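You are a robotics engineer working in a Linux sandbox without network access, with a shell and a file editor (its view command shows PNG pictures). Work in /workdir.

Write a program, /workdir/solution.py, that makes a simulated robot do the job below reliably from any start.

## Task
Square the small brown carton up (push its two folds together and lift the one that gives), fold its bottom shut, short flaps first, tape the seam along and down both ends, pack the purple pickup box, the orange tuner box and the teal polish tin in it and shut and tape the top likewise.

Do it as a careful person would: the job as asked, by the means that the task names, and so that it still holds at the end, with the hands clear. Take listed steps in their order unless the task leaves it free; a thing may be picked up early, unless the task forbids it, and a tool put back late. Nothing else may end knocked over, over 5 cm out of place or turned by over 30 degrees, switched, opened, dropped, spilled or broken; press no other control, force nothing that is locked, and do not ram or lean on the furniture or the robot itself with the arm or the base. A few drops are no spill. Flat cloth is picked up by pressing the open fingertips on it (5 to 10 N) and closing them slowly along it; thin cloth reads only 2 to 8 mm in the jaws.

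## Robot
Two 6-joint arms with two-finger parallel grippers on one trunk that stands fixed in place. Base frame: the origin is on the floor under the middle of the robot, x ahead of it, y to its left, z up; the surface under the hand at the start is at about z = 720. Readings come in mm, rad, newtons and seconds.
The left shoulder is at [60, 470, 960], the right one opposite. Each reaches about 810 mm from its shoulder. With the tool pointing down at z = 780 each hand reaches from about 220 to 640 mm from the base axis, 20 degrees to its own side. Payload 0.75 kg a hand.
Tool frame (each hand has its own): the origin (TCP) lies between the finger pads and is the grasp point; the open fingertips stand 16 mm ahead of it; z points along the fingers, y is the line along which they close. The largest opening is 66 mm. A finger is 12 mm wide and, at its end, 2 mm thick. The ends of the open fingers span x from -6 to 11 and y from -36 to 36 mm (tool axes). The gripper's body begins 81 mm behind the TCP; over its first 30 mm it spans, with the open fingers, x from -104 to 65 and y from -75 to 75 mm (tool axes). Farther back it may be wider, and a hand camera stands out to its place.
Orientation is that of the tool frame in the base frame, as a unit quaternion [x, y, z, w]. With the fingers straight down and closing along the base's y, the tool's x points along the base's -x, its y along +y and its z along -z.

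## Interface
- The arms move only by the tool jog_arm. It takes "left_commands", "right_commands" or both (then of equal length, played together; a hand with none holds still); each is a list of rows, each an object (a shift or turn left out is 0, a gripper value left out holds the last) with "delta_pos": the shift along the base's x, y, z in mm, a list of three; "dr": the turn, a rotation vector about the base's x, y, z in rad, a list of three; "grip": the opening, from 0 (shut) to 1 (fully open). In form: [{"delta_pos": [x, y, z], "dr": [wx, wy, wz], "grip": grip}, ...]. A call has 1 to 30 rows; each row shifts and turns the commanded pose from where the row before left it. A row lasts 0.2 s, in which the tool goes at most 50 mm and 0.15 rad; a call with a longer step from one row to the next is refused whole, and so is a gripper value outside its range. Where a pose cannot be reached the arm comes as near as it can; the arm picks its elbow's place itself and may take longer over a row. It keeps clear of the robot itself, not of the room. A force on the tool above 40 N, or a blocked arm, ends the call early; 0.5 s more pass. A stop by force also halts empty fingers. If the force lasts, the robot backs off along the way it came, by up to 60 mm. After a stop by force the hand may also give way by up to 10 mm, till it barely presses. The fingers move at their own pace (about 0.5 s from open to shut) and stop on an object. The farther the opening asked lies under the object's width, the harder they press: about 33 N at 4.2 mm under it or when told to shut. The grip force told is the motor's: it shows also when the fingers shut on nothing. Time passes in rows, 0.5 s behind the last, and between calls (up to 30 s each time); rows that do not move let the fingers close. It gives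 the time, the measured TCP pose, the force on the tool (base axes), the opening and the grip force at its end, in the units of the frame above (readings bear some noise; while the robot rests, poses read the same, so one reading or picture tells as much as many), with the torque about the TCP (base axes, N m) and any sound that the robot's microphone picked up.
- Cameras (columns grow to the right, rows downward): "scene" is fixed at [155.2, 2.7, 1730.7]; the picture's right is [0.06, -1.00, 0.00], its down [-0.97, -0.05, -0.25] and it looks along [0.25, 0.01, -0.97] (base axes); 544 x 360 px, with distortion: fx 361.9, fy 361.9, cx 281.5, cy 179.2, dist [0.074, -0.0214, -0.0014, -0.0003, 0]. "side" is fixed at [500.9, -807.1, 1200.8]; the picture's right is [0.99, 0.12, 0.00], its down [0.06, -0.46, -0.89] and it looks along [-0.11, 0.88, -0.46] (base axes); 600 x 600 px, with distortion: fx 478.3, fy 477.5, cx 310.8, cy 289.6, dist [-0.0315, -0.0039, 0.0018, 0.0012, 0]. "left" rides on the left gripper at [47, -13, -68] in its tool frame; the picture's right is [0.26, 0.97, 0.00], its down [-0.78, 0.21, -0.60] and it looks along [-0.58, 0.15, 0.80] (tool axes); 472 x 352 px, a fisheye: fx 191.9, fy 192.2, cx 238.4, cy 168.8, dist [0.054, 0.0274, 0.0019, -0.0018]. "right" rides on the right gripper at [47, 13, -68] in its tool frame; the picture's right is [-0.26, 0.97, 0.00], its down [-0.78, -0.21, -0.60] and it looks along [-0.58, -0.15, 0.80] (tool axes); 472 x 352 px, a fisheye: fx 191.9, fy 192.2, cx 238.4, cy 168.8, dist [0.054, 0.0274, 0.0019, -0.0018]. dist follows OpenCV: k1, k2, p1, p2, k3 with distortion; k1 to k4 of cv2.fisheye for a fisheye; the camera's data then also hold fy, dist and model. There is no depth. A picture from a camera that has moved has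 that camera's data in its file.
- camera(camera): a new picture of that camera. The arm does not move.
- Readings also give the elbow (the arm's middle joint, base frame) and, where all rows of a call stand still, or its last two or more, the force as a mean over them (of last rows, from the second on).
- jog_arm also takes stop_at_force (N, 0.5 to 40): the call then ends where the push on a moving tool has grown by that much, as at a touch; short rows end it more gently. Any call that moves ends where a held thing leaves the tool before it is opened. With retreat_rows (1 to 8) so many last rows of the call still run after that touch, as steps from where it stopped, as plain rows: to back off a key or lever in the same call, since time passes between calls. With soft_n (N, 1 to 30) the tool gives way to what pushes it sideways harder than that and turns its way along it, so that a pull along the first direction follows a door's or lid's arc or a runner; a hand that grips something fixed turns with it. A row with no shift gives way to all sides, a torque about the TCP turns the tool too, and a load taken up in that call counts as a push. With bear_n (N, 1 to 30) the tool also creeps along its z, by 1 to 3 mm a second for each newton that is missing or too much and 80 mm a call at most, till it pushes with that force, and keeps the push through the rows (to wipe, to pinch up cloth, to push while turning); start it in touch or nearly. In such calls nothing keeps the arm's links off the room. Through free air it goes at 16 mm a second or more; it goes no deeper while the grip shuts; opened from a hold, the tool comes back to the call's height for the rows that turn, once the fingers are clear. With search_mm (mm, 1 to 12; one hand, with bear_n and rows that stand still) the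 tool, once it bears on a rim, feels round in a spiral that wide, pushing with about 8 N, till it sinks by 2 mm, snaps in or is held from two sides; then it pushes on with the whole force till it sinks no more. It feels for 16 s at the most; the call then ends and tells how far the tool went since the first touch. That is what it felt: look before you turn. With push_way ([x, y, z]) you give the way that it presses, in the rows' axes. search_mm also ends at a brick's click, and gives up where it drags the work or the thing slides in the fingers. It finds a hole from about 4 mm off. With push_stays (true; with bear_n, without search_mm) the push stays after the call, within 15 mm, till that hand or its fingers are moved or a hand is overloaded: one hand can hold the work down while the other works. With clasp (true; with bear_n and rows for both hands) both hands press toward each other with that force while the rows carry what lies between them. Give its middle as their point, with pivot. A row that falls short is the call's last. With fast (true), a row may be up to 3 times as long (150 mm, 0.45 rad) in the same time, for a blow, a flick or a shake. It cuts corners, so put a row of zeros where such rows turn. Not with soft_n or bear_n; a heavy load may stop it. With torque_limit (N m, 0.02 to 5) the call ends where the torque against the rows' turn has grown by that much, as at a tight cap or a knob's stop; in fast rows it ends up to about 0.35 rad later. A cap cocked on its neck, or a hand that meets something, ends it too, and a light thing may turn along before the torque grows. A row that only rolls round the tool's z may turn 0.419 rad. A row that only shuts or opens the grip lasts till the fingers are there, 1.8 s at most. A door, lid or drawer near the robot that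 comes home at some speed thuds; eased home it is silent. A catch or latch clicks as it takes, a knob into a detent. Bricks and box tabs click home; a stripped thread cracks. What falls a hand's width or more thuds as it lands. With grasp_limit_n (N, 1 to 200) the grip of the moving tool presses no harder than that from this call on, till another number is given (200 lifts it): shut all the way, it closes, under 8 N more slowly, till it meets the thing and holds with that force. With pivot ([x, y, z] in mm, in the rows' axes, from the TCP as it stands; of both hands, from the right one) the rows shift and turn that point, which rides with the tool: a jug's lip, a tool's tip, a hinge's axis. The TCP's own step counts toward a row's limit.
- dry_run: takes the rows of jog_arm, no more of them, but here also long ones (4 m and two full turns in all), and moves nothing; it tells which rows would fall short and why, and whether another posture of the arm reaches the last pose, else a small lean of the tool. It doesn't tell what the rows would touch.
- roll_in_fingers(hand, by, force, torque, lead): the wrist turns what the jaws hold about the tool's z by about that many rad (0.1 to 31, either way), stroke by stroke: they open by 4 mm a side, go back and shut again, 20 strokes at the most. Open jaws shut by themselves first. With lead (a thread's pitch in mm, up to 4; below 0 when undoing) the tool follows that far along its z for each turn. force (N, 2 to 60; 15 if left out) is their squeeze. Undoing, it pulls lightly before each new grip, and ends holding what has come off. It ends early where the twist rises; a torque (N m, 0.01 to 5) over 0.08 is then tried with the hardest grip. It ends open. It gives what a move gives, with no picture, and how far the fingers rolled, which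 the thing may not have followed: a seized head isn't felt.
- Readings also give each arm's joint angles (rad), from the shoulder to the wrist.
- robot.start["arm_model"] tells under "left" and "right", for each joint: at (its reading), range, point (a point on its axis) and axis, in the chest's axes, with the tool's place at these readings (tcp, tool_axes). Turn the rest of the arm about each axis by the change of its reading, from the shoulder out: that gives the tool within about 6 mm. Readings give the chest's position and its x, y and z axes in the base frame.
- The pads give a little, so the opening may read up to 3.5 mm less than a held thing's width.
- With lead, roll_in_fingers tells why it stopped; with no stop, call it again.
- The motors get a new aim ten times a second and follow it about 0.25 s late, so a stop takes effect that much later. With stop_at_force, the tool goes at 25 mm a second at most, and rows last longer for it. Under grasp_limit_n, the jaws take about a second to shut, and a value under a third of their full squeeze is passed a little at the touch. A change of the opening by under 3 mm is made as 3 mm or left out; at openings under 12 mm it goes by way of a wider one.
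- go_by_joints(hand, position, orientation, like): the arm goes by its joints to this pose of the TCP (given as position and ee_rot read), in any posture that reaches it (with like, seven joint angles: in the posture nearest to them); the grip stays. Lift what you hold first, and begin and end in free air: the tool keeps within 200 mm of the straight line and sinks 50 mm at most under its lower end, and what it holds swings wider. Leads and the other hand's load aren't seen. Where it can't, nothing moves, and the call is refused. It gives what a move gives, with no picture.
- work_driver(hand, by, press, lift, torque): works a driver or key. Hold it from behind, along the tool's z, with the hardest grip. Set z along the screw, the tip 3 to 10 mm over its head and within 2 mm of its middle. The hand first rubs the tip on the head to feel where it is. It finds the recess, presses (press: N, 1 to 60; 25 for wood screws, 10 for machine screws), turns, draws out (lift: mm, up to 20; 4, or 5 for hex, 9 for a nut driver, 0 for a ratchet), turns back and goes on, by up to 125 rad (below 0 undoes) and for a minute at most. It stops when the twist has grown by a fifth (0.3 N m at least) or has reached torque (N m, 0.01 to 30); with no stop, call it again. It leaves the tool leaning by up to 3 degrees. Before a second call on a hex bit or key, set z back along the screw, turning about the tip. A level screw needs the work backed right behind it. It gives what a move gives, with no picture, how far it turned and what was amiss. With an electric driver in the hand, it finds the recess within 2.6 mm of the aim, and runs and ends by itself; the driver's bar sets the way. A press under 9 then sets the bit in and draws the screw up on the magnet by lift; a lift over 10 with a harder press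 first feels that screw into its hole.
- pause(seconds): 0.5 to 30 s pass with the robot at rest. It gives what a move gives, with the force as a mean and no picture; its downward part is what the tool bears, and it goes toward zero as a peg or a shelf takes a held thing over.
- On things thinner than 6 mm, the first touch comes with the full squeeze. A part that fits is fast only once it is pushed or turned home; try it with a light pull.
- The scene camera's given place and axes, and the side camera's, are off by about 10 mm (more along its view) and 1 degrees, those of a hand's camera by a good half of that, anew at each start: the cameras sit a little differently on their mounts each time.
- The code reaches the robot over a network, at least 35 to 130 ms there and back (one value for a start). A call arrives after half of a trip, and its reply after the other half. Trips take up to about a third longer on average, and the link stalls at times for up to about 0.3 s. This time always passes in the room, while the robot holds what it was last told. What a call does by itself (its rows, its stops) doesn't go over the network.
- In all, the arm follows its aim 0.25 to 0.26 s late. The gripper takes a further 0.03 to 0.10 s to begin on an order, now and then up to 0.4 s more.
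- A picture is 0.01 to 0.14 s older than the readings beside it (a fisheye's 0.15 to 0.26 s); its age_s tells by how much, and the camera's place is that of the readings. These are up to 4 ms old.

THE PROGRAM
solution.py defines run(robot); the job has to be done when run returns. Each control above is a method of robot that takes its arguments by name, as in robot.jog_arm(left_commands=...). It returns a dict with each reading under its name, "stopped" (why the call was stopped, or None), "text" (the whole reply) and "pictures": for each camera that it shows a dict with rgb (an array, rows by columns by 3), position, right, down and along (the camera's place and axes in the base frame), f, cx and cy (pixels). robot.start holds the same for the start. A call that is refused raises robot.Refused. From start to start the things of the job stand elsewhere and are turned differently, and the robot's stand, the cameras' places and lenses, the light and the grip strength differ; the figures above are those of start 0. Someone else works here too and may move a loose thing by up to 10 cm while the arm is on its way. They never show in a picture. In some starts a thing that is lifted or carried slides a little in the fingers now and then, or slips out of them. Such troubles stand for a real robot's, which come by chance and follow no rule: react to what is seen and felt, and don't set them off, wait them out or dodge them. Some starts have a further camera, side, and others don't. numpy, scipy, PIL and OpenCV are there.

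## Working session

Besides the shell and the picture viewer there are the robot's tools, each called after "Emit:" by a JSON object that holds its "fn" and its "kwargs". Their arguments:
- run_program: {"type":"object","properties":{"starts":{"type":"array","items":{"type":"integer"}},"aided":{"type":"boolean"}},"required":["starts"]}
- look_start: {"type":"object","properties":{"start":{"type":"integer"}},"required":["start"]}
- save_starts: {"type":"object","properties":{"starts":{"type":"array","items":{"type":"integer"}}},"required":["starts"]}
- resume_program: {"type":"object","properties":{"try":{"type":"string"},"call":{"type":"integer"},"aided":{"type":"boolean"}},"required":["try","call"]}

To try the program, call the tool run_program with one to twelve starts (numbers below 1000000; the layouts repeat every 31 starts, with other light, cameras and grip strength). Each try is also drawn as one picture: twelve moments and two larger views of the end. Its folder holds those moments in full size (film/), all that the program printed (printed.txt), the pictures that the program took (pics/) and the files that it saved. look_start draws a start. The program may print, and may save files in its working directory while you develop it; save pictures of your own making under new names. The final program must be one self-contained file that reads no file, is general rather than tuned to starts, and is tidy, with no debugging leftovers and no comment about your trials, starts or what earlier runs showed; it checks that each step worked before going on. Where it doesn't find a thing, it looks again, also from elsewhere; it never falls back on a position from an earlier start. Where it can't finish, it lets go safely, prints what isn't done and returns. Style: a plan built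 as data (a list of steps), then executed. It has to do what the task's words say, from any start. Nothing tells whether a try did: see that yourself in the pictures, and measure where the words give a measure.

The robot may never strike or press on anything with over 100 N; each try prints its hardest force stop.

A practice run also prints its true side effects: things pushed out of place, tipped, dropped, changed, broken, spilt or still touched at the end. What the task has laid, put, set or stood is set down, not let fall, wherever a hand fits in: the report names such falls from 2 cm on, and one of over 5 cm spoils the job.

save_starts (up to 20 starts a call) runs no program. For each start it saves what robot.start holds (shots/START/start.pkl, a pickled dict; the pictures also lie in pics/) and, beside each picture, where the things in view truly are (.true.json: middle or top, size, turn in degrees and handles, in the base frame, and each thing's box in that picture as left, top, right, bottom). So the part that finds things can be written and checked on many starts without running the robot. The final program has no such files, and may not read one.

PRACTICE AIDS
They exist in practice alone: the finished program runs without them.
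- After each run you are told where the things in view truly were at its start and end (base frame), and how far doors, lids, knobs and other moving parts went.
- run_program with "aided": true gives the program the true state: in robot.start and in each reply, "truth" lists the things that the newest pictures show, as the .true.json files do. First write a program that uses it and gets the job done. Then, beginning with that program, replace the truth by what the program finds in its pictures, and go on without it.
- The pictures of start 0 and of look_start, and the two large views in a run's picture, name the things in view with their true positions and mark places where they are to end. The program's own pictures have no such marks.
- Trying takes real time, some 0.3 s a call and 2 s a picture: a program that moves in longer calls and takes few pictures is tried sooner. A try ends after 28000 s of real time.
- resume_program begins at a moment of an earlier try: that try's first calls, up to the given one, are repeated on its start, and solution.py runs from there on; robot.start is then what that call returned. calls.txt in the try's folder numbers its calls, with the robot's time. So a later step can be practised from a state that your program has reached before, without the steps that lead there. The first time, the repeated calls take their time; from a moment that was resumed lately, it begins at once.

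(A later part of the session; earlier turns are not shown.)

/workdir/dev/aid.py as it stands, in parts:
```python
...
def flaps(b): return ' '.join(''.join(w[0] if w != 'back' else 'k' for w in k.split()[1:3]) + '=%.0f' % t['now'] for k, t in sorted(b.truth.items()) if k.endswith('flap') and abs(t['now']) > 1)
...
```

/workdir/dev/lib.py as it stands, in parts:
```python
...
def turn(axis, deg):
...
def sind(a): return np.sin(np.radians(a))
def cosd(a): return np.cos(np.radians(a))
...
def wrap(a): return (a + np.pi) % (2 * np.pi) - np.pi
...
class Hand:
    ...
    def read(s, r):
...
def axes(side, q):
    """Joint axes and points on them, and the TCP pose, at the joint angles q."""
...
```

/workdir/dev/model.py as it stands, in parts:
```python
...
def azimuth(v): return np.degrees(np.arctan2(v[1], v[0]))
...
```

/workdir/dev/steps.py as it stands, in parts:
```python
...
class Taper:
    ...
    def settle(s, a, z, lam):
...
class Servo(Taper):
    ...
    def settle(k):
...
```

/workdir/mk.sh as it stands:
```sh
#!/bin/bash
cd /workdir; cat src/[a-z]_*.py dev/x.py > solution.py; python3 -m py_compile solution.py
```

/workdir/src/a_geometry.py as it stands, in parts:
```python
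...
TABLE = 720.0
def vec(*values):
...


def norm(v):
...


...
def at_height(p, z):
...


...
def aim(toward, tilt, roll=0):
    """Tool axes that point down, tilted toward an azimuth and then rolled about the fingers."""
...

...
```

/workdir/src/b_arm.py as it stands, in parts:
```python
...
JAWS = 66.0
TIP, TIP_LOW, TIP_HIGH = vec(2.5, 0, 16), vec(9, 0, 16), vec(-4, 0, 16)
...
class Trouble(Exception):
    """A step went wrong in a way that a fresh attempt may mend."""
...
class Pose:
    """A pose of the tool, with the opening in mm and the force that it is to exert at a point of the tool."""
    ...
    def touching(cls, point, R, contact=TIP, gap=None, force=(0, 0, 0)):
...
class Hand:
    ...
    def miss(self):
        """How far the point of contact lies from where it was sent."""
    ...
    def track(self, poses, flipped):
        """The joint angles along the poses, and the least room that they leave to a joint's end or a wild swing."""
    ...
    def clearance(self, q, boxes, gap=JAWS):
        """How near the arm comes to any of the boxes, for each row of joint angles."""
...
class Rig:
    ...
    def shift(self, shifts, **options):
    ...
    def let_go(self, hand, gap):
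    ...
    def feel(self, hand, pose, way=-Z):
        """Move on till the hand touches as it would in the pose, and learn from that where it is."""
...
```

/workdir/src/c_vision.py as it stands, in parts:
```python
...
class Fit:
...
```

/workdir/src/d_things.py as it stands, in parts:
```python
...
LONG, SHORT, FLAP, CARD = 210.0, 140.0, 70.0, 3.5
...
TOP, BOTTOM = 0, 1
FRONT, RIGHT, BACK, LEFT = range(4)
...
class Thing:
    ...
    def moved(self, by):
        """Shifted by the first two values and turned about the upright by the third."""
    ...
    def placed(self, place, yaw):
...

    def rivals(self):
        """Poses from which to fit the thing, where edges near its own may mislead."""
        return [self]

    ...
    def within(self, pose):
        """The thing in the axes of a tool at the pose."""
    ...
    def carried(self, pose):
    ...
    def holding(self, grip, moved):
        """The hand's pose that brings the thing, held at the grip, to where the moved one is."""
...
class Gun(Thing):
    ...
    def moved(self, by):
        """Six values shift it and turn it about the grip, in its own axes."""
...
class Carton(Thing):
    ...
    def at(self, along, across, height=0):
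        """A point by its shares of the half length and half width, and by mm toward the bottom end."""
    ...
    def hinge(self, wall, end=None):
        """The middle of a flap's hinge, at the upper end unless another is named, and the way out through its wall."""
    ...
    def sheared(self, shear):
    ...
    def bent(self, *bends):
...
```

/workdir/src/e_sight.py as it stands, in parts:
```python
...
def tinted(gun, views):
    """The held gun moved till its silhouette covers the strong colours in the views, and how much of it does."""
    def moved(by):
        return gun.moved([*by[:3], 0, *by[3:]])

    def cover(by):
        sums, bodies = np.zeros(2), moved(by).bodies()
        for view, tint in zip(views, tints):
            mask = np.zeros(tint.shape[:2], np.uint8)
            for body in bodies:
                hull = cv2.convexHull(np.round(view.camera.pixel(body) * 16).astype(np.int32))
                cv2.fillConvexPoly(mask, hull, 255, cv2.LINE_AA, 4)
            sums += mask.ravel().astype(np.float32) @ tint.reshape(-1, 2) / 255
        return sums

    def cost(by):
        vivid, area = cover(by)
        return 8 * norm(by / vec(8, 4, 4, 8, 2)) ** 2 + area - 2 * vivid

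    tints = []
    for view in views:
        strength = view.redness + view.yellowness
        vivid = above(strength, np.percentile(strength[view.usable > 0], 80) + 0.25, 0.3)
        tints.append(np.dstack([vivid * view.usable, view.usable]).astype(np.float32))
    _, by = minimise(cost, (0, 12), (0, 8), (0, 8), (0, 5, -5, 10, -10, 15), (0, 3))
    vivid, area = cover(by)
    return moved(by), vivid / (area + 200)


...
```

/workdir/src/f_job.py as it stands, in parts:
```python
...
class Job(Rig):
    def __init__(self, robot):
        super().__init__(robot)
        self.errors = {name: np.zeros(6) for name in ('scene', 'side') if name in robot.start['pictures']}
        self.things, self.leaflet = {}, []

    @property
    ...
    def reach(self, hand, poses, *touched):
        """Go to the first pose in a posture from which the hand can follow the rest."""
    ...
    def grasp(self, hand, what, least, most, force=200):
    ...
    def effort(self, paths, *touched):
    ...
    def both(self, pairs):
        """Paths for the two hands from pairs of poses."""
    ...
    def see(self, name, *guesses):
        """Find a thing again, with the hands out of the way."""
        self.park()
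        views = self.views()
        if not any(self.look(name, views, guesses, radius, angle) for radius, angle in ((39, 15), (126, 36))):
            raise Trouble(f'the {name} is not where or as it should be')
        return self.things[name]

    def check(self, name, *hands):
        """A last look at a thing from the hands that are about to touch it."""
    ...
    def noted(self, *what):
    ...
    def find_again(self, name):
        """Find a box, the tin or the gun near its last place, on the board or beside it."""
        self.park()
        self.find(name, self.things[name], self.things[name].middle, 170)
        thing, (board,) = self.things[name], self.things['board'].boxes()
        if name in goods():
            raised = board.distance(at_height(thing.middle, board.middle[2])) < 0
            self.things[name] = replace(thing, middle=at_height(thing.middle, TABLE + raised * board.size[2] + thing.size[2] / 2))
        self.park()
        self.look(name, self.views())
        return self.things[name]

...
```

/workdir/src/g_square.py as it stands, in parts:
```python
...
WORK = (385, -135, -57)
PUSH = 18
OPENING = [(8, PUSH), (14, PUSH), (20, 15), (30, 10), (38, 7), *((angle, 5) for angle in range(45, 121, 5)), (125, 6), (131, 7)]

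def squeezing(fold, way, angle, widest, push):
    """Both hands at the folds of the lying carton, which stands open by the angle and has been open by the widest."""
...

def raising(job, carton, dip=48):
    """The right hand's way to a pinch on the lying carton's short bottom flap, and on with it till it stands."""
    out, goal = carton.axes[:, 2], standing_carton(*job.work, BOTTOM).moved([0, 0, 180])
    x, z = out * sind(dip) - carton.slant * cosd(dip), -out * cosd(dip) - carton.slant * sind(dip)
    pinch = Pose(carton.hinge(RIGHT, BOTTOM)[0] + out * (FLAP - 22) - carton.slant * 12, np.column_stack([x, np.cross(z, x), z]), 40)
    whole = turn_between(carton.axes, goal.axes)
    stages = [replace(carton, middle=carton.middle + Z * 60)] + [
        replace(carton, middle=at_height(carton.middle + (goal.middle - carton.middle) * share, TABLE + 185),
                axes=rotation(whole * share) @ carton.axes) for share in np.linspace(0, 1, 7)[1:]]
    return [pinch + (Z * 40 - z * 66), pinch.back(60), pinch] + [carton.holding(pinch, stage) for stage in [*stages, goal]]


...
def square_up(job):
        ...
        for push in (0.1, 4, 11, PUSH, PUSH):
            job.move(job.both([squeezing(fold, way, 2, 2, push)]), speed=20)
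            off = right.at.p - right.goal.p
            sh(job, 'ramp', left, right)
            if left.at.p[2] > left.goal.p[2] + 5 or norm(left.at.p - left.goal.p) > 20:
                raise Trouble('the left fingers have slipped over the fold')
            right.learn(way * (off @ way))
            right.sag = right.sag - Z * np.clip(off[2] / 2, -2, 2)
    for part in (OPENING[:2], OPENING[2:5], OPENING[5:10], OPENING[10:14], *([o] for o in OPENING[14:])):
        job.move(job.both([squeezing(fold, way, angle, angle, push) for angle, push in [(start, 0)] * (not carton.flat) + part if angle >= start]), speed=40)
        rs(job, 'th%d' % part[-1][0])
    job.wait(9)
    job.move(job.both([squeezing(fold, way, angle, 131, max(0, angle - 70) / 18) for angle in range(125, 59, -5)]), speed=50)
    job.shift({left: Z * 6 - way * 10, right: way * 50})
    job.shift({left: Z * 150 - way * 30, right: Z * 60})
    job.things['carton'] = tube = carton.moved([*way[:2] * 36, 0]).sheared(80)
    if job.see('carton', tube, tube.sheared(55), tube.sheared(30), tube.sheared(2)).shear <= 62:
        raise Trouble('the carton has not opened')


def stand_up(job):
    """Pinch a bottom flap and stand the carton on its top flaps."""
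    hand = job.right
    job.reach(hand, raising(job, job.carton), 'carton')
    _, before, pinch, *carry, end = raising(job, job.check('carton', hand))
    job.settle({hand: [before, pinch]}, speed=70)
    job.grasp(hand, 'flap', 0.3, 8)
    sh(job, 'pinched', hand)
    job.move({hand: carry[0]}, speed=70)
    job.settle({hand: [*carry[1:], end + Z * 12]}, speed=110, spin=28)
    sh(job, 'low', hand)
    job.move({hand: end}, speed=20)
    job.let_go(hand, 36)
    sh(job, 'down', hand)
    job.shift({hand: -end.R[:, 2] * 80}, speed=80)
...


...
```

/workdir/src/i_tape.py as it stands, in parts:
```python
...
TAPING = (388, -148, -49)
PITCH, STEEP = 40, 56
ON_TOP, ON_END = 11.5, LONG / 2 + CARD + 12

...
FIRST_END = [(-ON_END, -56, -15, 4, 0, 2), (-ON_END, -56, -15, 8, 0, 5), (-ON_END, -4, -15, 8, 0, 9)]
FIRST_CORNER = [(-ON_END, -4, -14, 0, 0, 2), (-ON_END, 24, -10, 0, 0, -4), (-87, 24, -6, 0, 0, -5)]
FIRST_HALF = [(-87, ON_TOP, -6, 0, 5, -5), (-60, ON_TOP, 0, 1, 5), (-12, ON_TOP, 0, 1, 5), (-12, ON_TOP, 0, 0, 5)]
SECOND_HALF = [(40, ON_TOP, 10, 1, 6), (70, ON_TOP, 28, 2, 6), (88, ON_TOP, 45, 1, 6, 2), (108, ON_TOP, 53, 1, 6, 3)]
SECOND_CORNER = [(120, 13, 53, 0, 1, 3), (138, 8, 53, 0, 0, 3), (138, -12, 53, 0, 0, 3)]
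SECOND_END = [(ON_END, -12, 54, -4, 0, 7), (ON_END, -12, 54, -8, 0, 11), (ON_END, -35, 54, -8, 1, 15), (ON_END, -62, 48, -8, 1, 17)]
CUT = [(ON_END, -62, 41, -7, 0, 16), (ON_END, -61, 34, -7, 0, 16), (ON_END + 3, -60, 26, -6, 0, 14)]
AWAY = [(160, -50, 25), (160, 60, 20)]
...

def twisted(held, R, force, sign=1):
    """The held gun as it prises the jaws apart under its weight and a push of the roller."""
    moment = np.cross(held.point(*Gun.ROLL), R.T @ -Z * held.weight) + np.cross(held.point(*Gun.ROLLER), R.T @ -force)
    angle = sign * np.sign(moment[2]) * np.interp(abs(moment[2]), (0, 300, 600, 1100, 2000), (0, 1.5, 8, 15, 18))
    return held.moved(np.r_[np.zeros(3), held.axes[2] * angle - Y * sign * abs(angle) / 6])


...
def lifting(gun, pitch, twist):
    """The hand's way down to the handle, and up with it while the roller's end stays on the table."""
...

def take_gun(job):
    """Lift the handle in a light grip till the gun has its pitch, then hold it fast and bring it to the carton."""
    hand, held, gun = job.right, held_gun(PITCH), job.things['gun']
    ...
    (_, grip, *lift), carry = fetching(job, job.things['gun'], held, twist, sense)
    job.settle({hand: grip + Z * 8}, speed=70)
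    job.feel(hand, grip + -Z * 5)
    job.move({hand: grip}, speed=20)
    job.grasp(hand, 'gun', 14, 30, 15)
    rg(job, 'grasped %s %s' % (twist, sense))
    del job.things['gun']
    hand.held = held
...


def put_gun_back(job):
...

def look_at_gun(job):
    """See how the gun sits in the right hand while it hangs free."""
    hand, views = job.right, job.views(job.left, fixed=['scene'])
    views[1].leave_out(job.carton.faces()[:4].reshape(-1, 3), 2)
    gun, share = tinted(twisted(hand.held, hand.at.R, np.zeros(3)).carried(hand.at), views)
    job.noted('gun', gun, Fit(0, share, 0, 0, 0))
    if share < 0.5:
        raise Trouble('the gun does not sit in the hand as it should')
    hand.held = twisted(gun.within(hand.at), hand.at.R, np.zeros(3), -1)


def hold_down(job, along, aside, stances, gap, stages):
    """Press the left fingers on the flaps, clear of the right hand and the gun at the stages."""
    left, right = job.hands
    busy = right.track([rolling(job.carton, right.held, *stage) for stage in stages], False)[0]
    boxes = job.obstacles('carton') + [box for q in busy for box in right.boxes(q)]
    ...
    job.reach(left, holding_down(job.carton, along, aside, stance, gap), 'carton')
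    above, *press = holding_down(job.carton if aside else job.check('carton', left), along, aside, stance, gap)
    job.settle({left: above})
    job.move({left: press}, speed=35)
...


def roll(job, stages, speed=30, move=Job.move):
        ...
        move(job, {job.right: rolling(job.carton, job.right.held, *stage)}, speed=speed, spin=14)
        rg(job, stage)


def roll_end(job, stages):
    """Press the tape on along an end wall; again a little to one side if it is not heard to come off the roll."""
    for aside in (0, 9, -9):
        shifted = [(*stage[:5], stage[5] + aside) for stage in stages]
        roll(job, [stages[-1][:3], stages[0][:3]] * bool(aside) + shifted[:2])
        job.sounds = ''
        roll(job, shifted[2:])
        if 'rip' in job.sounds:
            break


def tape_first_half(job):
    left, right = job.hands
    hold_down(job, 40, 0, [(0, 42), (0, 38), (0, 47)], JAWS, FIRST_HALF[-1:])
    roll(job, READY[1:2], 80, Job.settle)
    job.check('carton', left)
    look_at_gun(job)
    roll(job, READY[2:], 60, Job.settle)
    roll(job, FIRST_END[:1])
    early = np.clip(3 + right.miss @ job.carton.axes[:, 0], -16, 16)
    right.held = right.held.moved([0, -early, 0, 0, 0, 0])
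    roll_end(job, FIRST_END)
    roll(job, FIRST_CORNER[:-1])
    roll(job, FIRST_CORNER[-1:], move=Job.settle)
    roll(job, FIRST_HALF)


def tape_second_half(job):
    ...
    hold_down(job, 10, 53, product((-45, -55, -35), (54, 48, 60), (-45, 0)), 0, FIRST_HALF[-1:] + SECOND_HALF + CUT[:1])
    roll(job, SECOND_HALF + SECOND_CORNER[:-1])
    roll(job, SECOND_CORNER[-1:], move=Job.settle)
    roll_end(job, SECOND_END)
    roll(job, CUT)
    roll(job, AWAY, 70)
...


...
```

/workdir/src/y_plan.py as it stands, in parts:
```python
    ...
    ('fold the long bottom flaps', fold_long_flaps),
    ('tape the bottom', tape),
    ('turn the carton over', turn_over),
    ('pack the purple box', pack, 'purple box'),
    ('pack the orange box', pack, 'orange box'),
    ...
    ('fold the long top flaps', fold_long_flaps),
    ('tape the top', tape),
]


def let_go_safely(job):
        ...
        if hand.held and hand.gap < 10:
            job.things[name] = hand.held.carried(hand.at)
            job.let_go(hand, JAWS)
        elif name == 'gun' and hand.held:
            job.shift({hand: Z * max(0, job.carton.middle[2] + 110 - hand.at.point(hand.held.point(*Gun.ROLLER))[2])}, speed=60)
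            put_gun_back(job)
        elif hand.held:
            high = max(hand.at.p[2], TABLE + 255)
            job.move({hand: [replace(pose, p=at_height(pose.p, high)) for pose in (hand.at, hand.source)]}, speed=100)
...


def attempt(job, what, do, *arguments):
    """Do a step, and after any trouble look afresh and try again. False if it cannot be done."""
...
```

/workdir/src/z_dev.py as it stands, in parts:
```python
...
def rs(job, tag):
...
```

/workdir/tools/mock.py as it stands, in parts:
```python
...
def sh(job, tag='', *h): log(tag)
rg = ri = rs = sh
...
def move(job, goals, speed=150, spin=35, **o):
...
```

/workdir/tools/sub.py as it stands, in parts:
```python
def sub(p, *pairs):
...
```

```bash
cd /workdir; cat src/j_pack.py; sed -n 125,234p src/d_things.py
```

```text
# ---------------------------------------------------------------------------------------------------------------------
# Turning the carton over and packing it
# ---------------------------------------------------------------------------------------------------------------------
TURNING, PACKING = (385, -125, -70), (412, -200, -52)
AXLE, FLOOR = 60, TABLE + 2 * CARD
SLOTS = {'purple box': 54, 'orange box': -54, 'tin': 0}


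def clasping(carton, stance, height, angle, back, push):
    """The left tip, on which the carton turns, and the right fingers, which turn it by its other end wall."""
    along, middle = carton.axes[:, 0], at_height(carton.middle, TABLE + height)
    half = along * (LONG / 2 + CARD + back)
    driver = turn(along, angle) @ aim(carton.yaw + 180, 90 - 12 * cosd(angle), 180)
    return (Pose.touching(middle - half + Z * 8, aim(carton.yaw + stance[0], stance[1]), TIP_HIGH, 0, along * push),
            Pose.touching(middle + half, driver, TIP, 40, -along * push))


def turning(carton, stance):
    start = 2 * LONG_HINGE + FLAP - AXLE
    return [clasping(carton, stance, *stage) for stage in (
        (start + 60, 0, 45, 0), (start, 0, 25, 0), (start, 0, 4, 0), (start, 0, 0, 13),
        *((180, angle, 0, 13) for angle in range(0, 181, 15)),
        (AXLE + 35, 180, 0, 13), (AXLE, 180, 0, 13), (AXLE, 180, 0, 1), (AXLE + 4, 180, 30, 0), (AXLE + 150, 180, 45, 0))]


def turn_over(job):
    def stance_for(carton):
        return min(((round(job.effort(job.both(turning(carton, stance)), 'carton'), 1), stance)
                    for stance in product((-15, -25, 0, 15), (54, 48, 60))), key=lambda found: found[0])

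    def site_cost(place):
        carton = standing_carton(*place, BOTTOM)
        return (job.effort(job.both(turning(carton, (-15, 54))), 'carton') + lack(room_for(carton, job.obstacles('carton')), 36)
                + job.effort({hand: [cornering(carton, hand, 52, 45)] for hand in job.hands}, 'carton')
                + norm(np.subtract(place, TURNING) / (400, 400, 100)))

    if job.carton.upper_end == TOP:
        return
    least, place = descend(site_cost, TURNING, (24, 24, 8))
    log('  turning at', place, '%.2f' % least)
    bring(job, *place)
    stance = stance_for(job.carton)[1]
    for hand, path in job.both(turning(job.carton, stance)).items():
        job.reach(hand, path, 'carton')
    carton = job.check('carton', *job.hands)
    _, ready, near, clasped, lifted, *rolls, low, down, eased, back, clear = turning(carton, stance)
    job.settle(job.both([ready]))
    job.move(job.both([near, clasped]), speed=25)
    sh(job, 'clasped %s' % (stance,), *job.hands)
    job.move(job.both([lifted]), speed=50)
    sh(job, 'lifted', *job.hands)
    for k in range(0, 12, 4):
        job.move(job.both(rolls[k:k + 4]), spin=28)
        sh(job, 'rolled', *job.hands)
    job.move(job.both([low]), speed=50)
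    sh(job, 'low', *job.hands)
    job.move(job.both([down]), speed=20)
    sh(job, 'down', *job.hands)
    job.move(job.both([eased]), speed=30)
    sh(job, 'eased', *job.hands)
    job.move(job.both([back, clear]), speed=70)
    job.things['carton'] = standing_carton(*carton.middle[:2], carton.yaw, TOP)
    job.see('carton')


def astride(thing, side, tilt, ahead=0, depth=8):
    """Open fingers across a box or a tin, with the tool tilted along it or so far to the side of that."""
    return Pose(thing.middle + heading(thing.yaw + side) * ahead + Z * (thing.size[2] / 2 - depth), aim(thing.yaw + side, tilt), JAWS)


def leaning(grip, lean):
    return grip.turned(np.cross(grip.R[:, 1], Z), lean, grip.p - Z * 8)


def holding(held, thing):
    """The hand's pose that brings the thing in it to this place."""
    R = thing.axes @ held.axes.T
    return Pose(thing.middle - R @ held.middle, R)


def sides_of(thing):
    return range(0, 360, 20 if isinstance(thing, Tin) else 180)


def packing_grip(thing, side):
    """The hand has to keep to the carton's far wall, so it takes a box off its middle."""
    return astride(thing, side, 20, -5 if isinstance(thing, Tin) else 20, -1)


def stowing(carton, held, grip, along):
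    """From the grip into the carton, so far along it. Near an end the hand leans, to stay clear of the short flap."""
    far, lean = heading(carton.yaw + 90), 20 * np.sign(along) * (abs(along) > 30)
    end = Pose(carton.middle + carton.axes[:, 0] * along + far * 26, turn(far, -lean) @ aim(carton.yaw + 90, 20))
    end = end + Z * (FLOOR - held.carried(end).boxes()[0].corners()[:, 2].min())
    inward, high = carton.axes[:, 0] * -lean * 0.6, TABLE + 255
    return [replace(grip, p=at_height(grip.p, high), gap=None), replace(end, p=at_height(end.p + inward, high)),
            end + (Z * 60 + inward), end]


def carrying_effort(job, hand, name, grip, path):
    """The cost of taking the thing by the grip and going along the path."""
    return (strain(hand, [grip.back(65), grip, *path], job.obstacles(name, 'carton', *(other for other in SLOTS if packed(job, other))))[0]
            + lack(hand.clearance(hand.joints_near(grip, hand.joints)[None], [hull_of(job.carton)])[0], 25))


def hull_of(carton):
    return Box(carton.middle + Z * FLAP / 2, carton.axes, vec(LONG, SHORT, 2 * LONG_HINGE + FLAP) + 2 * CARD)


def best_packing(job, name, thing):
    """The least cost at which the right hand packs the thing from where it is, and the side from which it grips."""
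    def cost(side):
        grip = packing_grip(thing, side)
        return carrying_effort(job, job.right, name, grip, stowing(job.carton, thing.within(grip), grip, SLOTS[name]))

    outward = azimuth(thing.middle - job.right.shoulder) - thing.yaw
    side = min(sides_of(thing), key=lambda side: abs(wrap(side - outward)))
    return cost(side), side


def pick(job, hand, name, gripping, force, lean=0):
    """Take a box or the tin, after a last look with the hand's own camera. Leaning pads bring it into line with them."""
    job.check(name, hand)
    job.look(name, job.views(hand, fixed=()))
    thing = job.things[name]
    level = gripping(thing)
    grip = leaning(level, lean)
    job.settle({hand: grip.back(32)}, within=1.5, speed=70)
    job.move({hand: grip}, speed=40)
    ri(job, 'astride', hand, name)
    if hand.miss[2] > 7:
        raise Trouble(f'a finger has landed on the {name}')
    job.grasp(hand, name, thing.size[1] - 6, thing.size[1] + 4, force)
    held, hand.source = job.things.pop(name).within(hand.at), hand.at
    hand.held = replace(held, middle=held.middle * (1, 0, 1), axes=thing.within(level).axes)
    ri(job, 'held', hand, name)


def set_down(job, hand, name, end, gap):
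    job.settle({hand: end + Z * 12}, speed=60)
    ri(job, 'low', hand, name)
    if not job.touch(hand, -Z, 12):
        raise Trouble(f'the {name} does not touch down')
    job.shift({hand: -Z * 3}, speed=15)
    ri(job, 'down', hand, name)
    thing = hand.held.carried(hand.at)
    job.things[name] = replace(thing, middle=at_height(thing.middle, TABLE + thing.size[2] / 2), axes=turn(Z, thing.yaw))
    job.let_go(hand, gap)
    ri(job, 'open', hand, name)


def pass_on(job, name):
    """The left hand sets the thing on a free spot of the table, turned as the right hand needs it."""
    def placed(x, y, yaw):
        return replace(thing, middle=vec(x, y, TABLE + thing.size[2] / 2), axes=turn(Z, yaw))

    def path(grip, held, goal):
        return [replace(grip + Z * 62, gap=None), holding(held, goal) + Z * 75, holding(held, goal)]

    def spot_cost(values):
        goal = placed(*values)
        return (best_packing(job, name, goal)[0] + carrying_effort(job, hand, name, astride(goal, 180, 0), [])
                + lack(room_for(goal, [PLATE, hull_of(job.carton), *job.obstacles(name, 'carton')]), 25))

    def cost(choice):
        yaw, side, tilt, lean = choice
        level = astride(thing, side, tilt)
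        grip, goal = leaning(level, lean), placed(x, y, yaw)
        return (carrying_effort(job, hand, name, grip, path(grip, thing.within(level), goal))
                + abs(tilt) / 200 + abs(lean) / 30 + abs(wrap(yaw - thing.yaw)) / 3000)

    hand, thing = job.left, job.things[name]
    least, (x, y, yaw) = minimise(spot_cost, range(250, 440, 45), range(-60, 100, 35), (50, 75))
    yaws, leans = (range(0, 360, 60), [0]) if isinstance(thing, Tin) else ((yaw, yaw + 180), (0, 6, -6, 12, -12))
    yaw, side, tilt, lean = choice = min(product(yaws, sides_of(thing), (0, 12, -12, 24, -24), leans), key=cost)
    log('  spot', np.round([x, y, yaw]), choice[1:], '%.2f %.2f' % (least, cost(choice)))
    level = astride(thing, side, tilt)
    grip = leaning(level, lean)
    job.reach(hand, [grip.back(65), grip, *path(grip, thing.within(level), placed(x, y, yaw))], name, 'carton')
    pick(job, hand, name, lambda thing: astride(thing, side, tilt), 14, lean)
    *over, end = path(hand.goal, hand.held, placed(x, y, yaw))
    job.move({hand: over}, speed=120)
    set_down(job, hand, name, end, JAWS)
    job.shift({hand: Z * 60}, speed=90)
    job.find_again(name)


def packed(job, name):
    return hull_of(job.carton).distance(job.things[name].middle) < -15


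def free_slot(job, name):
    """How far along the carton the thing is to go: the boxes to the ends, the tin midway between them."""
    boxes = [job.things[other] for other in SLOTS if SLOTS[other] and other != name]
    return SLOTS[name] or np.mean([(box.middle - job.carton.middle) @ job.carton.axes[:, 0] for box in boxes])


def pack(job, name):
    hand = job.right
    if packed(job, name):
        return
    bring(job, *PACKING)
    if best_packing(job, name, job.find_again(name))[0] > 0.9:
        pass_on(job, name)
    thing, along = job.things[name], free_slot(job, name)
    side = best_packing(job, name, thing)[1]
    grip = packing_grip(thing, side)
    job.reach(hand, [grip.back(65), grip, *stowing(job.carton, thing.within(grip), grip, along)], 'carton', *SLOTS)
    pick(job, hand, name, lambda thing: packing_grip(thing, side), 200)
    high, over, inside, end = stowing(job.carton, hand.held, hand.goal, along)
    job.move({hand: [high, over]}, speed=120)
    job.settle({hand: over + -Z * 20})
    ri(job, 'over', hand, name)
    job.move({hand: inside}, speed=60)
    set_down(job, hand, name, end, min(JAWS, thing.size[1] + 12))
    job.move({hand: [inside, over]}, speed=70)
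    job.things[name].middle[2] += FLOOR - TABLE
    job.see('carton')
    job.see(name)
    if not packed(job, name):
        raise Trouble(f'the {name} is not in the carton')
@dataclass
class Carton(Thing):
    """Its axes run along the front wall, from front to back and to the bottom end. Shear is the angle at its folds.

    Bends holds how far the flaps are folded in: by end (top, bottom) and by wall (front, right, back, left)."""
    shear: float
    bends: np.ndarray

    @property
    def slant(self):
        return self.axes @ vec(cosd(self.shear), sind(self.shear), 0)

    @property
    def upper_end(self):
        return BOTTOM if self.axes[2, 2] > 0 else TOP

    @property
    def lying(self):
        return self.axes[2, 1] > 0.7

    @property
    def flat(self):
        return self.shear < 10

    @property
    def spread(self):
        return Thing.spread + (() if self.flat else (6,) if self.lying else (5, 8, 8, 8, 8))

    def moved(self, by):
        """Five further values change the shear and the bends of the upper flaps. A lying front wall stays put."""
        carton = super().moved(by)
        if len(by) > 3:
            fold, carton.shear, carton.bends = carton.at(-1, -1), self.shear + by[3], self.bends.copy()
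            carton.bends[self.upper_end, :len(by) - 4] += by[4:]
            if self.lying:
                carton.middle = carton.middle + fold - carton.at(-1, -1)
        return carton

    def at(self, along, across, height=0):
        """A point by its shares of the half length and half width, and by mm toward the bottom end."""
        return self.middle + self.axes[:, 0] * along * LONG / 2 + self.slant * across * SHORT / 2 + self.axes[:, 2] * height

    def faces(self):
        """The four walls, then the flaps of the top and the bottom; the first side of a flap is its hinge."""
        corners, down = [self.at(*c) for c in ((-1, -1), (1, -1), (1, 1), (-1, 1))], self.axes[:, 2]
        walls, flaps = [], {-1: [], 1: []}
        for k in range(4):
            along = unit(corners[(k + 1) % 4] - corners[k])
            out = np.cross(along, down)
            a, b = corners[k] + (out - along) * CARD / 2, corners[(k + 1) % 4] + (out + along) * CARD / 2
            half = down * (SHORT_HINGE if k % 2 else LONG_HINGE)
            walls.append([a - half, b - half, b + half, a + half])
            for end, bend in zip((-1, 1), self.bends[:, k]):
                leaf = FLAP * (down * end * cosd(bend) - out * sind(bend))
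                c, d = a + along * 4 + half * end, b - along * 4 + half * end
                flaps[end].append([c, d, d + leaf, c + leaf])
        return np.array(walls + flaps[-1] + flaps[1])

    def hinge(self, wall, end=None):
        """The middle of a flap's hinge, at the upper end unless another is named, and the way out through its wall."""
        faces = self.faces()
        a, b, _, c = faces[wall]
        return faces[4 + 4 * (self.upper_end if end is None else end) + wall, :2].mean(0), unit(np.cross(b - a, c - a))

    def sheared(self, shear):
        return self.moved([0, 0, 0, shear - self.shear])

    def bent(self, *bends):
        return self.moved([0, 0, 0, 0, *(bends - self.bends[self.upper_end])])

    def boxes(self):
        return [Box(f.mean(0), np.column_stack([unit(f[1] - f[0]), unit(f[3] - f[0]), unit(np.cross(f[1] - f[0], f[3] - f[0]))]),
                    vec(norm(f[1] - f[0]), norm(f[3] - f[0]), 2 * CARD)) for f in self.faces()]

    def paint(self):
        return [('card', slab(0, 0, LONG + SHORT, 2 * (LONG_HINGE + FLAP)))]

    def outline(self, eye):
        faces = self.faces()
        edges = np.stack([faces, np.roll(faces, -1, 1)], 2)
        creased, loose = self.bends.ravel() > 15, np.repeat(self.bends[:, [FRONT, BACK]].min(1) < 82, 4)
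        return Outline(np.concatenate([edges[:4, 1], edges[4:, 1:][loose].reshape(-1, 2, 3), edges[4:, 0][creased]]), faces)


def flat_carton():
    return Carton(vec(0, 0, TABLE + 6), np.column_stack([X, Z, -Y]), 2.0, np.zeros((2, 4)))


def standing_carton(x, y, yaw, upper_end):
    up = 1 if upper_end == BOTTOM else -1
    bends = np.zeros((2, 4)) if upper_end == BOTTOM else np.array([[0.0] * 4, [90.0] * 4])
    return Carton(vec(x, y, TABLE + LONG_HINGE + (FLAP if upper_end == BOTTOM else CARD / 2)),
                  np.column_stack([heading(yaw), heading(yaw + 90) * up, Z * up]), 90.0, bends)


def order_board():
    return Block(vec(0, 0, TABLE + 4.5), np.eye(3), vec(150, 290, 9), 'any')


def goods():
    def on_board(kind, size, colour):
        return kind(vec(0, 0, TABLE + 9 + size[2] / 2), np.eye(3), vec(*size), colour)

    return {'purple box': on_board(Block, (100, 55, 40), 'purple'), 'orange box': on_board(Block, (95, 50, 45), 'orange'),
            'tin': on_board(Tin, (52, 52, 50), 'grey')}


def outline_of(things, eye):
    outlines = [thing.outline(eye) for thing in things]
    return sum(outlines[1:], outlines[0])
```

```bash
cd /workdir; cat > /tmp/e1.py <<'EOF'
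exec(open('/workdir/tools/sub.py').read())
sub('d_things.py',
("""    def rivals(self):
        \"\"\"Poses from which""", """    def laid(self):
        \"\"\"The thing as it would lie on the table beneath its place.\"\"\"
        return replace(self, middle=at_height(self.middle, TABLE + self.size[2] / 2), axes=turn(Z, self.yaw))

    def rivals(self):
        \"\"\"Poses from which"""))
sub('e_sight.py',
('''"""The held gun moved till its silhouette covers the strong colours in the views, and how much of it does."""''',
 '''"""The shift and turn at which the held gun's silhouette covers the strong colours in the views, and how much of it does."""'''),
("    return moved(by), vivid / (area + 200)", "    return by, vivid / (area + 200)"))
sub('i_tape.py',
("PITCH, STEEP = 40, 56\n", "PITCH, STEEP, SEAT = 40, 56, -4.5\n"),
("""FIRST_CORNER = [(-ON_END, -4, -14, 0, 0, 2), (-ON_END, 24, -10, 0, 0, -4), (-87, 24, -6, 0, 0, -5)]
FIRST_HALF = [(-87, ON_TOP, -6, 0, 5, -5), (-60, ON_TOP, 0, 1, 5),""",
"""FIRST_CORNER = [(-ON_END, -4, -14, 0, 0, 2), (-ON_END, 26, -10, 0, 0, -4)]
FIRST_HALF = [(-60, ON_TOP, 0, 1, 5),"""),
("""SECOND_CORNER = [(120, 13, 53, 0, 1, 3), (138, 8, 53, 0, 0, 3), (138, -12, 53, 0, 0, 3)]
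SECOND_END = [(ON_END, -12, 54, -4, 0, 7), (ON_END, -12, 54, -8, 0, 11), (ON_END, -35, 54, -8, 1, 15), (ON_END, -62, 48, -8, 1, 17)]
""", """SECOND_CORNER = [(120, 13, 53, 0, 1, 3), (144, 8, 53, 0, 0, 3)]
SECOND_END = [(ON_END, -16, 54, -4, 0, 7), (ON_END, -16, 54, -8, 0, 11), (ON_END, -35, 54, -8, 1, 15), (ON_END, -62, 48, -8, 1, 17)]
"""),
("""    job.settle({hand: grip + Z * 8}, speed=70)
    job.feel(hand, grip + -Z * 5)
    job.move({hand: grip}, speed=20)
    job.grasp(hand, 'gun', 14, 30, 15)
    rg(job, 'grasped %s %s' % (twist, sense))
""", """    if job.gun_tidy and norm(job.things['gun'].middle - job.gun_home.middle) > 30:
        job.gun_home = job.things['gun']
    job.gun_tidy = False
    grip_handle(job, grip, 15)
    rg(job, 'grasped %s %s' % (twist, sense))
"""),
("""def take_gun(job):
""", """def grip_handle(job, grip, force):
    job.settle({job.right: grip + Z * 8}, speed=70)
    job.feel(job.right, grip + -Z * 5)
    job.move({job.right: grip}, speed=20)
    job.grasp(job.right, 'gun', 14, 30, force)


def take_gun(job):
"""),
("""def look_at_gun(job):
    \"\"\"See how the gun sits in the right hand while it hangs free.\"\"\"
""", """def straighten_gun(job):
    \"\"\"Slide the gun to where it was taken from, if it has come down elsewhere.\"\"\"
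    def sliding(gun, twist):
        above, grip = lifting(gun, 0, twist)[:2]
        return [above, grip, gun.holding(grip, job.gun_home)]

    hand = job.right
    for _ in range(3):
        gun = job.find_again('gun')
        job.gun_tidy = norm(gun.middle - job.gun_home.middle) < 22 and abs(wrap(gun.yaw - job.gun_home.yaw)) < 14
        if job.gun_tidy:
            return
        twist = min((0, 8, -8, 16, -16), key=lambda twist: round(job.effort({hand: sliding(gun, twist)}, 'gun'), 1))
        job.reach(hand, sliding(gun, twist), 'gun')
        _, grip, end = sliding(job.check('gun', hand), twist)
        grip_handle(job, grip, 200)
        job.settle({hand: end}, speed=40, spin=12)
        rg(job, 'slid')
        job.let_go(hand, 52)
        job.things['gun'] = job.gun_home
        job.shift({hand: Z * 110}, speed=90)
    raise Trouble('the gun does not slide into its place')


def look_at_gun(job):
    \"\"\"See how far the gun has slid and pitched in the right hand. Across the handle the jaws seat it.\"\"\"
"""),
("""    gun, share = tinted(twisted(hand.held, hand.at.R, np.zeros(3)).carried(hand.at), views)
    job.noted('gun', gun, Fit(0, share, 0, 0, 0))
    if share < 0.5:
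        raise Trouble('the gun does not sit in the hand as it should')
    hand.held = twisted(gun.within(hand.at), hand.at.R, np.zeros(3), -1)
""", """    (slid, _, sunk, pitched, _), share = tinted(twisted(hand.held, hand.at.R, np.zeros(3)).carried(hand.at), views)
    if share < 0.5:
        raise Trouble('the gun does not sit in the hand as it should')
    hand.held = hand.held.moved([slid, SEAT, sunk, 0, pitched, 0])
    job.noted('gun', twisted(hand.held, hand.at.R, np.zeros(3)).carried(hand.at), Fit(0, share, 0, 0, 0))
"""),
("def twisted(held, R, force, sign=1):", "def twisted(held, R, force):"),
("angle = sign * np.sign(moment[2])", "angle = np.sign(moment[2])"),
("Y * sign * abs(angle) / 6", "Y * abs(angle) / 6"),
("""        rg(job, stage)


def roll_end(job, stages):""", """        rg(job, stage)
        if abs(job.right.miss @ job.carton.axes[:, 0]) > 34:
            raise Trouble('the roller is not where it should be on the carton')


def land_on_top(job):
    \"\"\"Set the roller down just beyond the first edge; farther on, if it drops off the edge.\"\"\"
    for along in (-85, -72, -60):
        roll(job, [(along, 24, -6, 0, 0, -5)], move=Job.settle)
        roll(job, [(along, ON_TOP, -6, 0, 5, -5)])
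        if job.right.miss[2] > -3:
            return
        roll(job, FIRST_CORNER[-1:])
    raise Trouble('the roller does not come to rest on the flaps')


def land_on_end(job):
    \"\"\"Bring the roller against the second end just under the edge; lower, if it rides up. The stages from there on.\"\"\"
    for height in (-16, -25, -34):
        roll(job, [(144, height, 53, 0, 0, 3)], move=Job.settle)
        stages = [(stage[0], min(stage[1], height), *stage[2:]) for stage in SECOND_END]
        roll(job, [(ON_END - 4, height, 54, 0, 0, 5), (ON_END, height, 54, -3, 0, 7)])
        if job.right.miss @ job.carton.axes[:, 0] < 12:
            return stages
        roll(job, SECOND_CORNER)
    raise Trouble('the roller does not come to rest on the end')


def roll_end(job, stages):"""),
("""    roll(job, FIRST_END[:1])
    early = np.clip(3 + right.miss @ job.carton.axes[:, 0], -16, 16)
    right.held = right.held.moved([0, -early, 0, 0, 0, 0])
    roll_end(job, FIRST_END)
    roll(job, FIRST_CORNER[:-1])
    roll(job, FIRST_CORNER[-1:], move=Job.settle)
""", """    roll_end(job, FIRST_END)
    roll(job, FIRST_CORNER)
    land_on_top(job)
"""),
("""    left, right = job.hands
    hold_down(job, 40, 0,""", """    hold_down(job, 40, 0,"""),
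("    job.check('carton', left)\n    look_at_gun", "    job.check('carton', job.left)\n    look_at_gun"),
("""    roll(job, SECOND_HALF + SECOND_CORNER[:-1])
    roll(job, SECOND_CORNER[-1:], move=Job.settle)
    roll_end(job, SECOND_END)
""", """    roll(job, SECOND_HALF + SECOND_CORNER)
    roll_end(job, land_on_end(job))
"""),
("""    put_gun_back(job)
    job.find_again('gun')
    job.see(""", """    put_gun_back(job)
    job.find_again('gun')
    job.see("""),
)
sub('f_job.py',
("        self.things, self.leaflet = {}, []\n", "        self.things, self.leaflet, self.gun_home, self.gun_tidy = {}, [], None, True\n"),
("""            self.things[name] = replace(thing, middle=at_height(thing.middle, TABLE + raised * board.size[2] + thing.size[2] / 2))
""", """            self.things[name] = replace(thing, middle=thing.laid().middle + Z * board.size[2] * raised)
"""),
("for radius, angle in ((39, 15), (126, 36))):", "for radius, angle in ((39, 15), (126, 36), (220, 90))):"),
)
sub('j_pack.py',
("""    thing = hand.held.carried(hand.at)
    job.things[name] = replace(thing, middle=at_height(thing.middle, TABLE + thing.size[2] / 2), axes=turn(Z, thing.yaw))
""", """    job.things[name] = hand.held.carried(hand.at).laid()
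"""),
("        return replace(thing, middle=vec(x, y, TABLE + thing.size[2] / 2), axes=turn(Z, yaw))", "        return thing.placed(vec(x, y, 0), yaw).laid()"),
)
sub('g_square.py',
("def raising(job, carton, dip=48):", "def raising(job, carton):"),
("    x, z = out * sind(dip) - carton.slant * cosd(dip), -out * cosd(dip) - carton.slant * sind(dip)", "    x, z = out * sind(DIP) - carton.slant * cosd(DIP), -out * cosd(DIP) - carton.slant * sind(DIP)"),
("PUSH = 18\n", "PUSH, DIP = 18, 48\n"),
("""    for part in (OPENING[:2], OPENING[2:5], OPENING[5:10], OPENING[10:14], *([o] for o in OPENING[14:])):
        job.move(job.both([squeezing(fold, way, angle, angle, push) for angle, push in [(start, 0)] * (not carton.flat) + part if angle >= start]), speed=40)
        rs(job, 'th%d' % part[-1][0])
""", """    stages = [(start, 0)] * (not carton.flat) + [stage for stage in OPENING if stage[0] >= start]
    for part in (stages[:2], stages[2:5], stages[5:]):
        job.move(job.both([squeezing(fold, way, angle, angle, push) for angle, push in part]), speed=40)
        rs(job, 'th%d' % part[-1][0])
        if right.miss @ way < -24:
            raise Trouble('the right fingers have slipped over the fold')
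"""),
("""def stand_up(job):
    \"\"\"Pinch a bottom flap and stand the carton on its top flaps.\"\"\"
    hand = job.right
""", """def make_room(job):
    \"\"\"Push the lying carton along by its upper flap's edge, till the hand fits between it and the robot.\"\"\"
    def room(by):
        q = hand.track(raising(job, job.carton.moved([*-out[:2] * by, 0]))[:3], False)[0]
        return hand.clearance(q, [], 40).min()

    hand = job.right
    for _ in range(3):
        out = job.carton.axes[:, 2]
        if room(0) > 9:
            return
        by = next((by for by in range(10, 130, 5) if room(by) > 18), 130)
        edge = Pose.touching(job.carton.hinge(BACK, BOTTOM)[0] + out * FLAP - Z * 14, aim(azimuth(-out), 12), TIP_HIGH, JAWS)
        above, ready, end = edge + (out * 22 + Z * 50), edge + out * 22, edge + -out * by
        job.reach(hand, [above, ready, end], 'carton')
        job.check('carton')
        job.settle({hand: ready}, speed=70)
        job.settle({hand: end}, speed=30)
        sh(job, 'nudged %d' % by, hand)
        job.move({hand: [end + out * 20, end + (out * 20 + Z * 50)]}, speed=70)
        job.see('carton', job.carton.moved([*-out[:2] * by, 0]))
    raise Trouble('the carton lies too near the robot')


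def stand_up(job):
    \"\"\"Pinch a bottom flap and stand the carton on its top flaps.\"\"\"
    hand = job.right
    if not job.carton.lying:
        return
    make_room(job)
"""),
)
sub('y_plan.py',
("    ('tape the bottom', tape),\n", "    ('tape the bottom', tape),\n    ('leave the gun where it was', straighten_gun),\n"),
("    ('tape the top', tape),\n", "    ('tape the top', tape),\n    ('leave the gun where it was', straighten_gun),\n"),
("job.things[name] = hand.held.carried(hand.at)\n", "job.things[name] = hand.held.carried(hand.at).laid()\n"),
("""def attempt(job""", """def find_carton(job):
    \"\"\"Find the carton again, however far it stands open or its upper flaps are folded.\"\"\"
    carton = job.carton
    job.see('carton', carton, *([carton.sheared(shear) for shear in (2, 30, 55, 80)] if carton.lying else
                                [carton.bent(long, short, long, short) for long, short in ((0, 0), (0, 54), (52, 87), (90, 90))]))


def attempt(job"""),
("                job.see('carton')\n", "                find_carton(job)\n"),
)
EOF
python3 /tmp/e1.py && cat tools/mock.py | head -60; grep -n "TROUBLE" -B12 runs/079_start43/log.txt | grep -E "th[0-9]" | cut -c1-150 | head -8; grep -E " th(14|38|65) " runs/079_start3[345]/log.txt | cut -c1-170
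```

```text
"""Kinematic smoke test of the whole plan, without vision: mock.py [-v] [-a step] starts..."""
exec(open('/workdir/tools/env3.py').read())
import traceback
V = '-v' in sys.argv
FIRST, LAST = int(os.environ.get('A', 1)), int(os.environ.get('B', 99))
_b, _t = standing_carton(*WORK, BOTTOM), standing_carton(*WORK, TOP)
STATES = {3: _b.sheared(76), 4: _b.bent(0, 60, 0, 60), 5: _b.bent(52, 87, 52, 87).moved([8, 5, -8]), 6: standing_carton(*TAPING, BOTTOM).bent(90, 90, 90, 90), 7: standing_carton(*TURNING, TOP), 10: _t, 12: _t.bent(52, 87, 52, 87)}
def log(*a):
    if V: print('   ', *a)
def sh(job, tag='', *h): log(tag)
rg = ri = rs = sh
class Mock:
    class Refused(Exception): pass
    def __init__(s, r):
        s.start = r; s.H = {n: Hand(n) for n in ('left', 'right')}; s.t = 0; s.n = 0; s.worst = (99, ''); s.what = ''
        for h in s.H.values(): h.read(r); h.cmd = h.pose(h.joints)
    def line(s): return [f.lineno for f in traceback.extract_stack() if re.search('/src/[g-y]', f.filename)][-1:].__repr__()
    def reply(s):
        s.n += 1; o = {'text': '', 'stopped': None, 'clock': s.t}
        for n, h in s.H.items(): o.update({n + '_position': h.cmd.p, n + '_ee_rot': Rotation.from_matrix(h.cmd.R).as_quat(), n + '_joint angles': np.insert(h.joints, 2, 0), n + '_ft_force': np.zeros(3), n + '_opening': h.gap})
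        return o
    def jog_arm(s, **k):
        rows = {n: k[n + '_commands'] for n in s.H if n + '_commands' in k}
        for i in range(len(next(iter(rows.values())))):
            s.t += 0.2
            for n in rows:
                h, row = s.H[n], rows[n][i]; assert norm(vec(*row['delta_pos'])) <= 50 and norm(vec(*row['dr'])) <= 0.15 and len(rows[n]) <= 30
                h.cmd = Pose(h.cmd.p + row['delta_pos'], rotation(np.degrees(row['dr'])) @ h.cmd.R); q = h.joints_near(h.cmd, h.joints)
                bad = norm(h.pose(q).p - h.cmd.p) > 1 or (q < LOWEST).any() or (q > HIGHEST).any()
                if bad or np.abs(q - h.joints).max() > 0.9: s.faults.add((s.what, n, 'LIMIT' if bad else 'jump', s.line()))
                h.joints = q; h.gap = row.get('grip', h.gap / JAWS) * JAWS
        s.t += 0.6; return s.reply()
    def pause(s, seconds): s.t += seconds; return s.reply()
    def go_by_joints(s, hand, position, orientation, like):
        h = s.H[hand]; h.joints = np.delete(like, 2); h.cmd = h.pose(h.joints); s.t += 3; return s.reply()
_move = Rig.move
def move(job, goals, speed=150, spin=35, **o):
    rows = in_step({h: [h.goal, *(p if isinstance(p, list) else [p])] for h, p in goals.items()}, 150, 35); q = {h: h.joints for h in job.hands}; M = job.robot
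    for i in range(len(next(iter(rows.values())))):
        for h in rows: q[h] = h.joints_near(rows[h][i], q[h])
        for h in rows:
            gap = rows[h][i].gap if rows[h][i].gap is not None else h.gap
            for k, boxes in (('plate', []), ('hands', job.other(h).boxes(q[job.other(h)])[2:]), ('things', job.obstacles('carton', 'board', *getattr(job, 'exempt', ())))):
                c = h.clearance(q[h][None], boxes, gap)[0]
                if c < 3: key = (M.what, h.name[0], k, M.line()); M.near[key] = min(M.near.get(key, 9), int(c)); break
    return _move(job, goals, speed, spin, **o)
Rig.move = move
Job.views = lambda job, *h, **k: []
def look(job, name, views, guesses=(), *a, **k):
    if guesses: job.things[name] = guesses[0]
    return True
Job.look = look
def touch(job, hand, way, expected, *a, **k): job.shift({hand: way * expected}); hand.halt(); return True
Job.touch = touch
def grasp(job, hand, what, least, most, force=200): job.grip({hand: (least + most) / 2}); hand.holds = what
Job.grasp = grasp
if os.path.exists('/workdir/tools/mock_x.py'): exec(open('/workdir/tools/mock_x.py').read())
for s in [int(a) for a in sys.argv[1:] if a.isdigit()] or range(31):
    job = job_for(s); job.robot = M = Mock(job.robot.start); M.faults = set(); M.near = {}; job.gun_home = job.things['gun']; t0 = time.time(); ts = []
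    try:
18-91 th85 l tip[3 21] e[12 7] f[-3 2] r tip[-136 133] e[-7 -10] f[1 1] z [4 4] near 4 th2 x-5
19-92 th90 l tip[6 21] e[12 7] f[-3 1] r tip[-144 134] e[-7 -10] f[0 1] z [4 4] near 4 th2 x-4
20-93 th95 l tip[9 30] e[11 2] f[0 -2] r tip[-143 133] e[-7 -11] f[0 1] z [4 4] near 4 th2 x-5
21-94 th100 l tip[14 44] e[11 2] f[0 -3] r tip[-144 133] e[-8 -11] f[0 2] z [4 4] near 4 th2 x-5
22-95 th105 l tip[16 56] e[11 1] f[0 -3] r tip[-148 132] e[-9 -11] f[0 1] z [4 4] near 4 th2 x-7
23-96 th110 l tip[20 69] e[12 1] f[0 -2] r tip[-151 133] e[-9 -10] f[0 1] z [4 4] near 4 th2 x-6
24-97 th115 l tip[24 83] e[12 1] f[1 -1] r tip[-155 133] e[-10 -10] f[0 1] z [4 4] near 4 th2 x-6
25-98 th120 l tip[29 94] e[12 0] f[0 -2] r tip[-158 134] e[-10 -9] f[1 1] z [4 4] near 4 th2 x-6
runs/079_start33/log.txt:104 th14 l tip[3 1] e[1 1] f[-15 4] r tip[1 -1] e[0 0] f[16 0] z [4 4] near 4 th14 x-3
runs/079_start33/log.txt:105 th38 l tip[1 0] e[1 0] f[-1 17] r tip[0 -1] e[1 -1] f[8 0] z [3 4] near 4 th37 x-3
runs/079_start33/log.txt:106 th65 l tip[1 0] e[1 -3] f[0 -3] r tip[0 2] e[-2 -4] f[1 0] z [4 13] near 13 th68 x-4
runs/079_start34/log.txt:82 th14 l tip[2 -1] e[-2 0] f[-19 3] r tip[3 -1] e[0 0] f[18 0] z [4 4] near 4 th14 x-2
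runs/079_start34/log.txt:83 th38 l tip[1 -1] e[-2 0] f[0 15] r tip[3 0] e[1 1] f[7 0] z [4 5] near 5 th38 x-2
runs/079_start34/log.txt:84 th65 l tip[0 -1] e[1 -1] f[3 -5] r tip[3 2] e[-4 0] f[3 0] z [4 15] near 15 th71 x-5
runs/079_start35/log.txt:87 th14 l tip[3 0] e[1 1] f[-14 0] r tip[1 -4] e[-1 -1] f[15 -2] z [4 5] near 5 th14 x-3
runs/079_start35/log.txt:88 th38 l tip[2 0] e[1 0] f[-2 12] r tip[1 -4] e[1 -1] f[6 -2] z [4 4] near 4 th38 x-3
runs/079_start35/log.txt:89 th65 l tip[1 0] e[3 1] f[-2 -1] r tip[3 -2] e[-2 -4] f[1 -1] z [6 17] near 17 th70 x-4
```

```bash
cd /workdir; cat tools/mock_x.py; cat >> tools/mock_x.py <<'EOF'
def look_at_gun(job): pass
EOF
sed -i 's/7: standing_carton(\*TURNING, TOP), 10: _t, 12: _t.bent/7: standing_carton(*TAPING, BOTTOM).bent(90, 90, 90, 90), 8: standing_carton(*TURNING, TOP), 11: _t, 13: _t.bent/' tools/mock.py; timeout 550 python3 tools/mock.py 3 6 10 2>&1 | tail -20 | cut -c1-260
```

```text
_commands = Hand.commands
def commands(h, goals):
    out = _commands(h, [replace(g, force=(0, 0, 0)) for g in goals]); h.goal = goals[-1]; return out
Hand.commands = commands
FRICTION = FRICTION * 0
tinted = lambda gun, views: (gun, 1)
Job.find_again = lambda job, name: (job.park(), job.things[name])[1]
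stripe = lambda *a: 1
Job.views = lambda job, *h, **k: [None] if k.get('fixed') is not None else []
_look_at_gun = look_at_gun
3 | [1221] ('1', 'left', 'LIMIT', '[78]') ('1', 'left', 'LIMIT', '[80]') 10 r things [131]:-1 10 r things [142]:-1 10 r things [144]:-1 10 r things [146]:-1 10 r things [217]:-2 13 r things [184]:-7
6 | [1224] 10 r things [131]:-1 10 r things [142]:-1 10 r things [144]:-1 10 r things [146]:-1 10 r things [217]:-2 13 r things [184]:-7
10 | [1207] 1 r things [131]:0 1 r things [132]:0 1 r things [135]:0 10 r things [217]:0 13 r things [184]:-7
```

```bash
cd /workdir; echo "RETRY=1; ATTEMPTS=2" > dev/x.py; ./mk.sh
```

```text
(no output)
```

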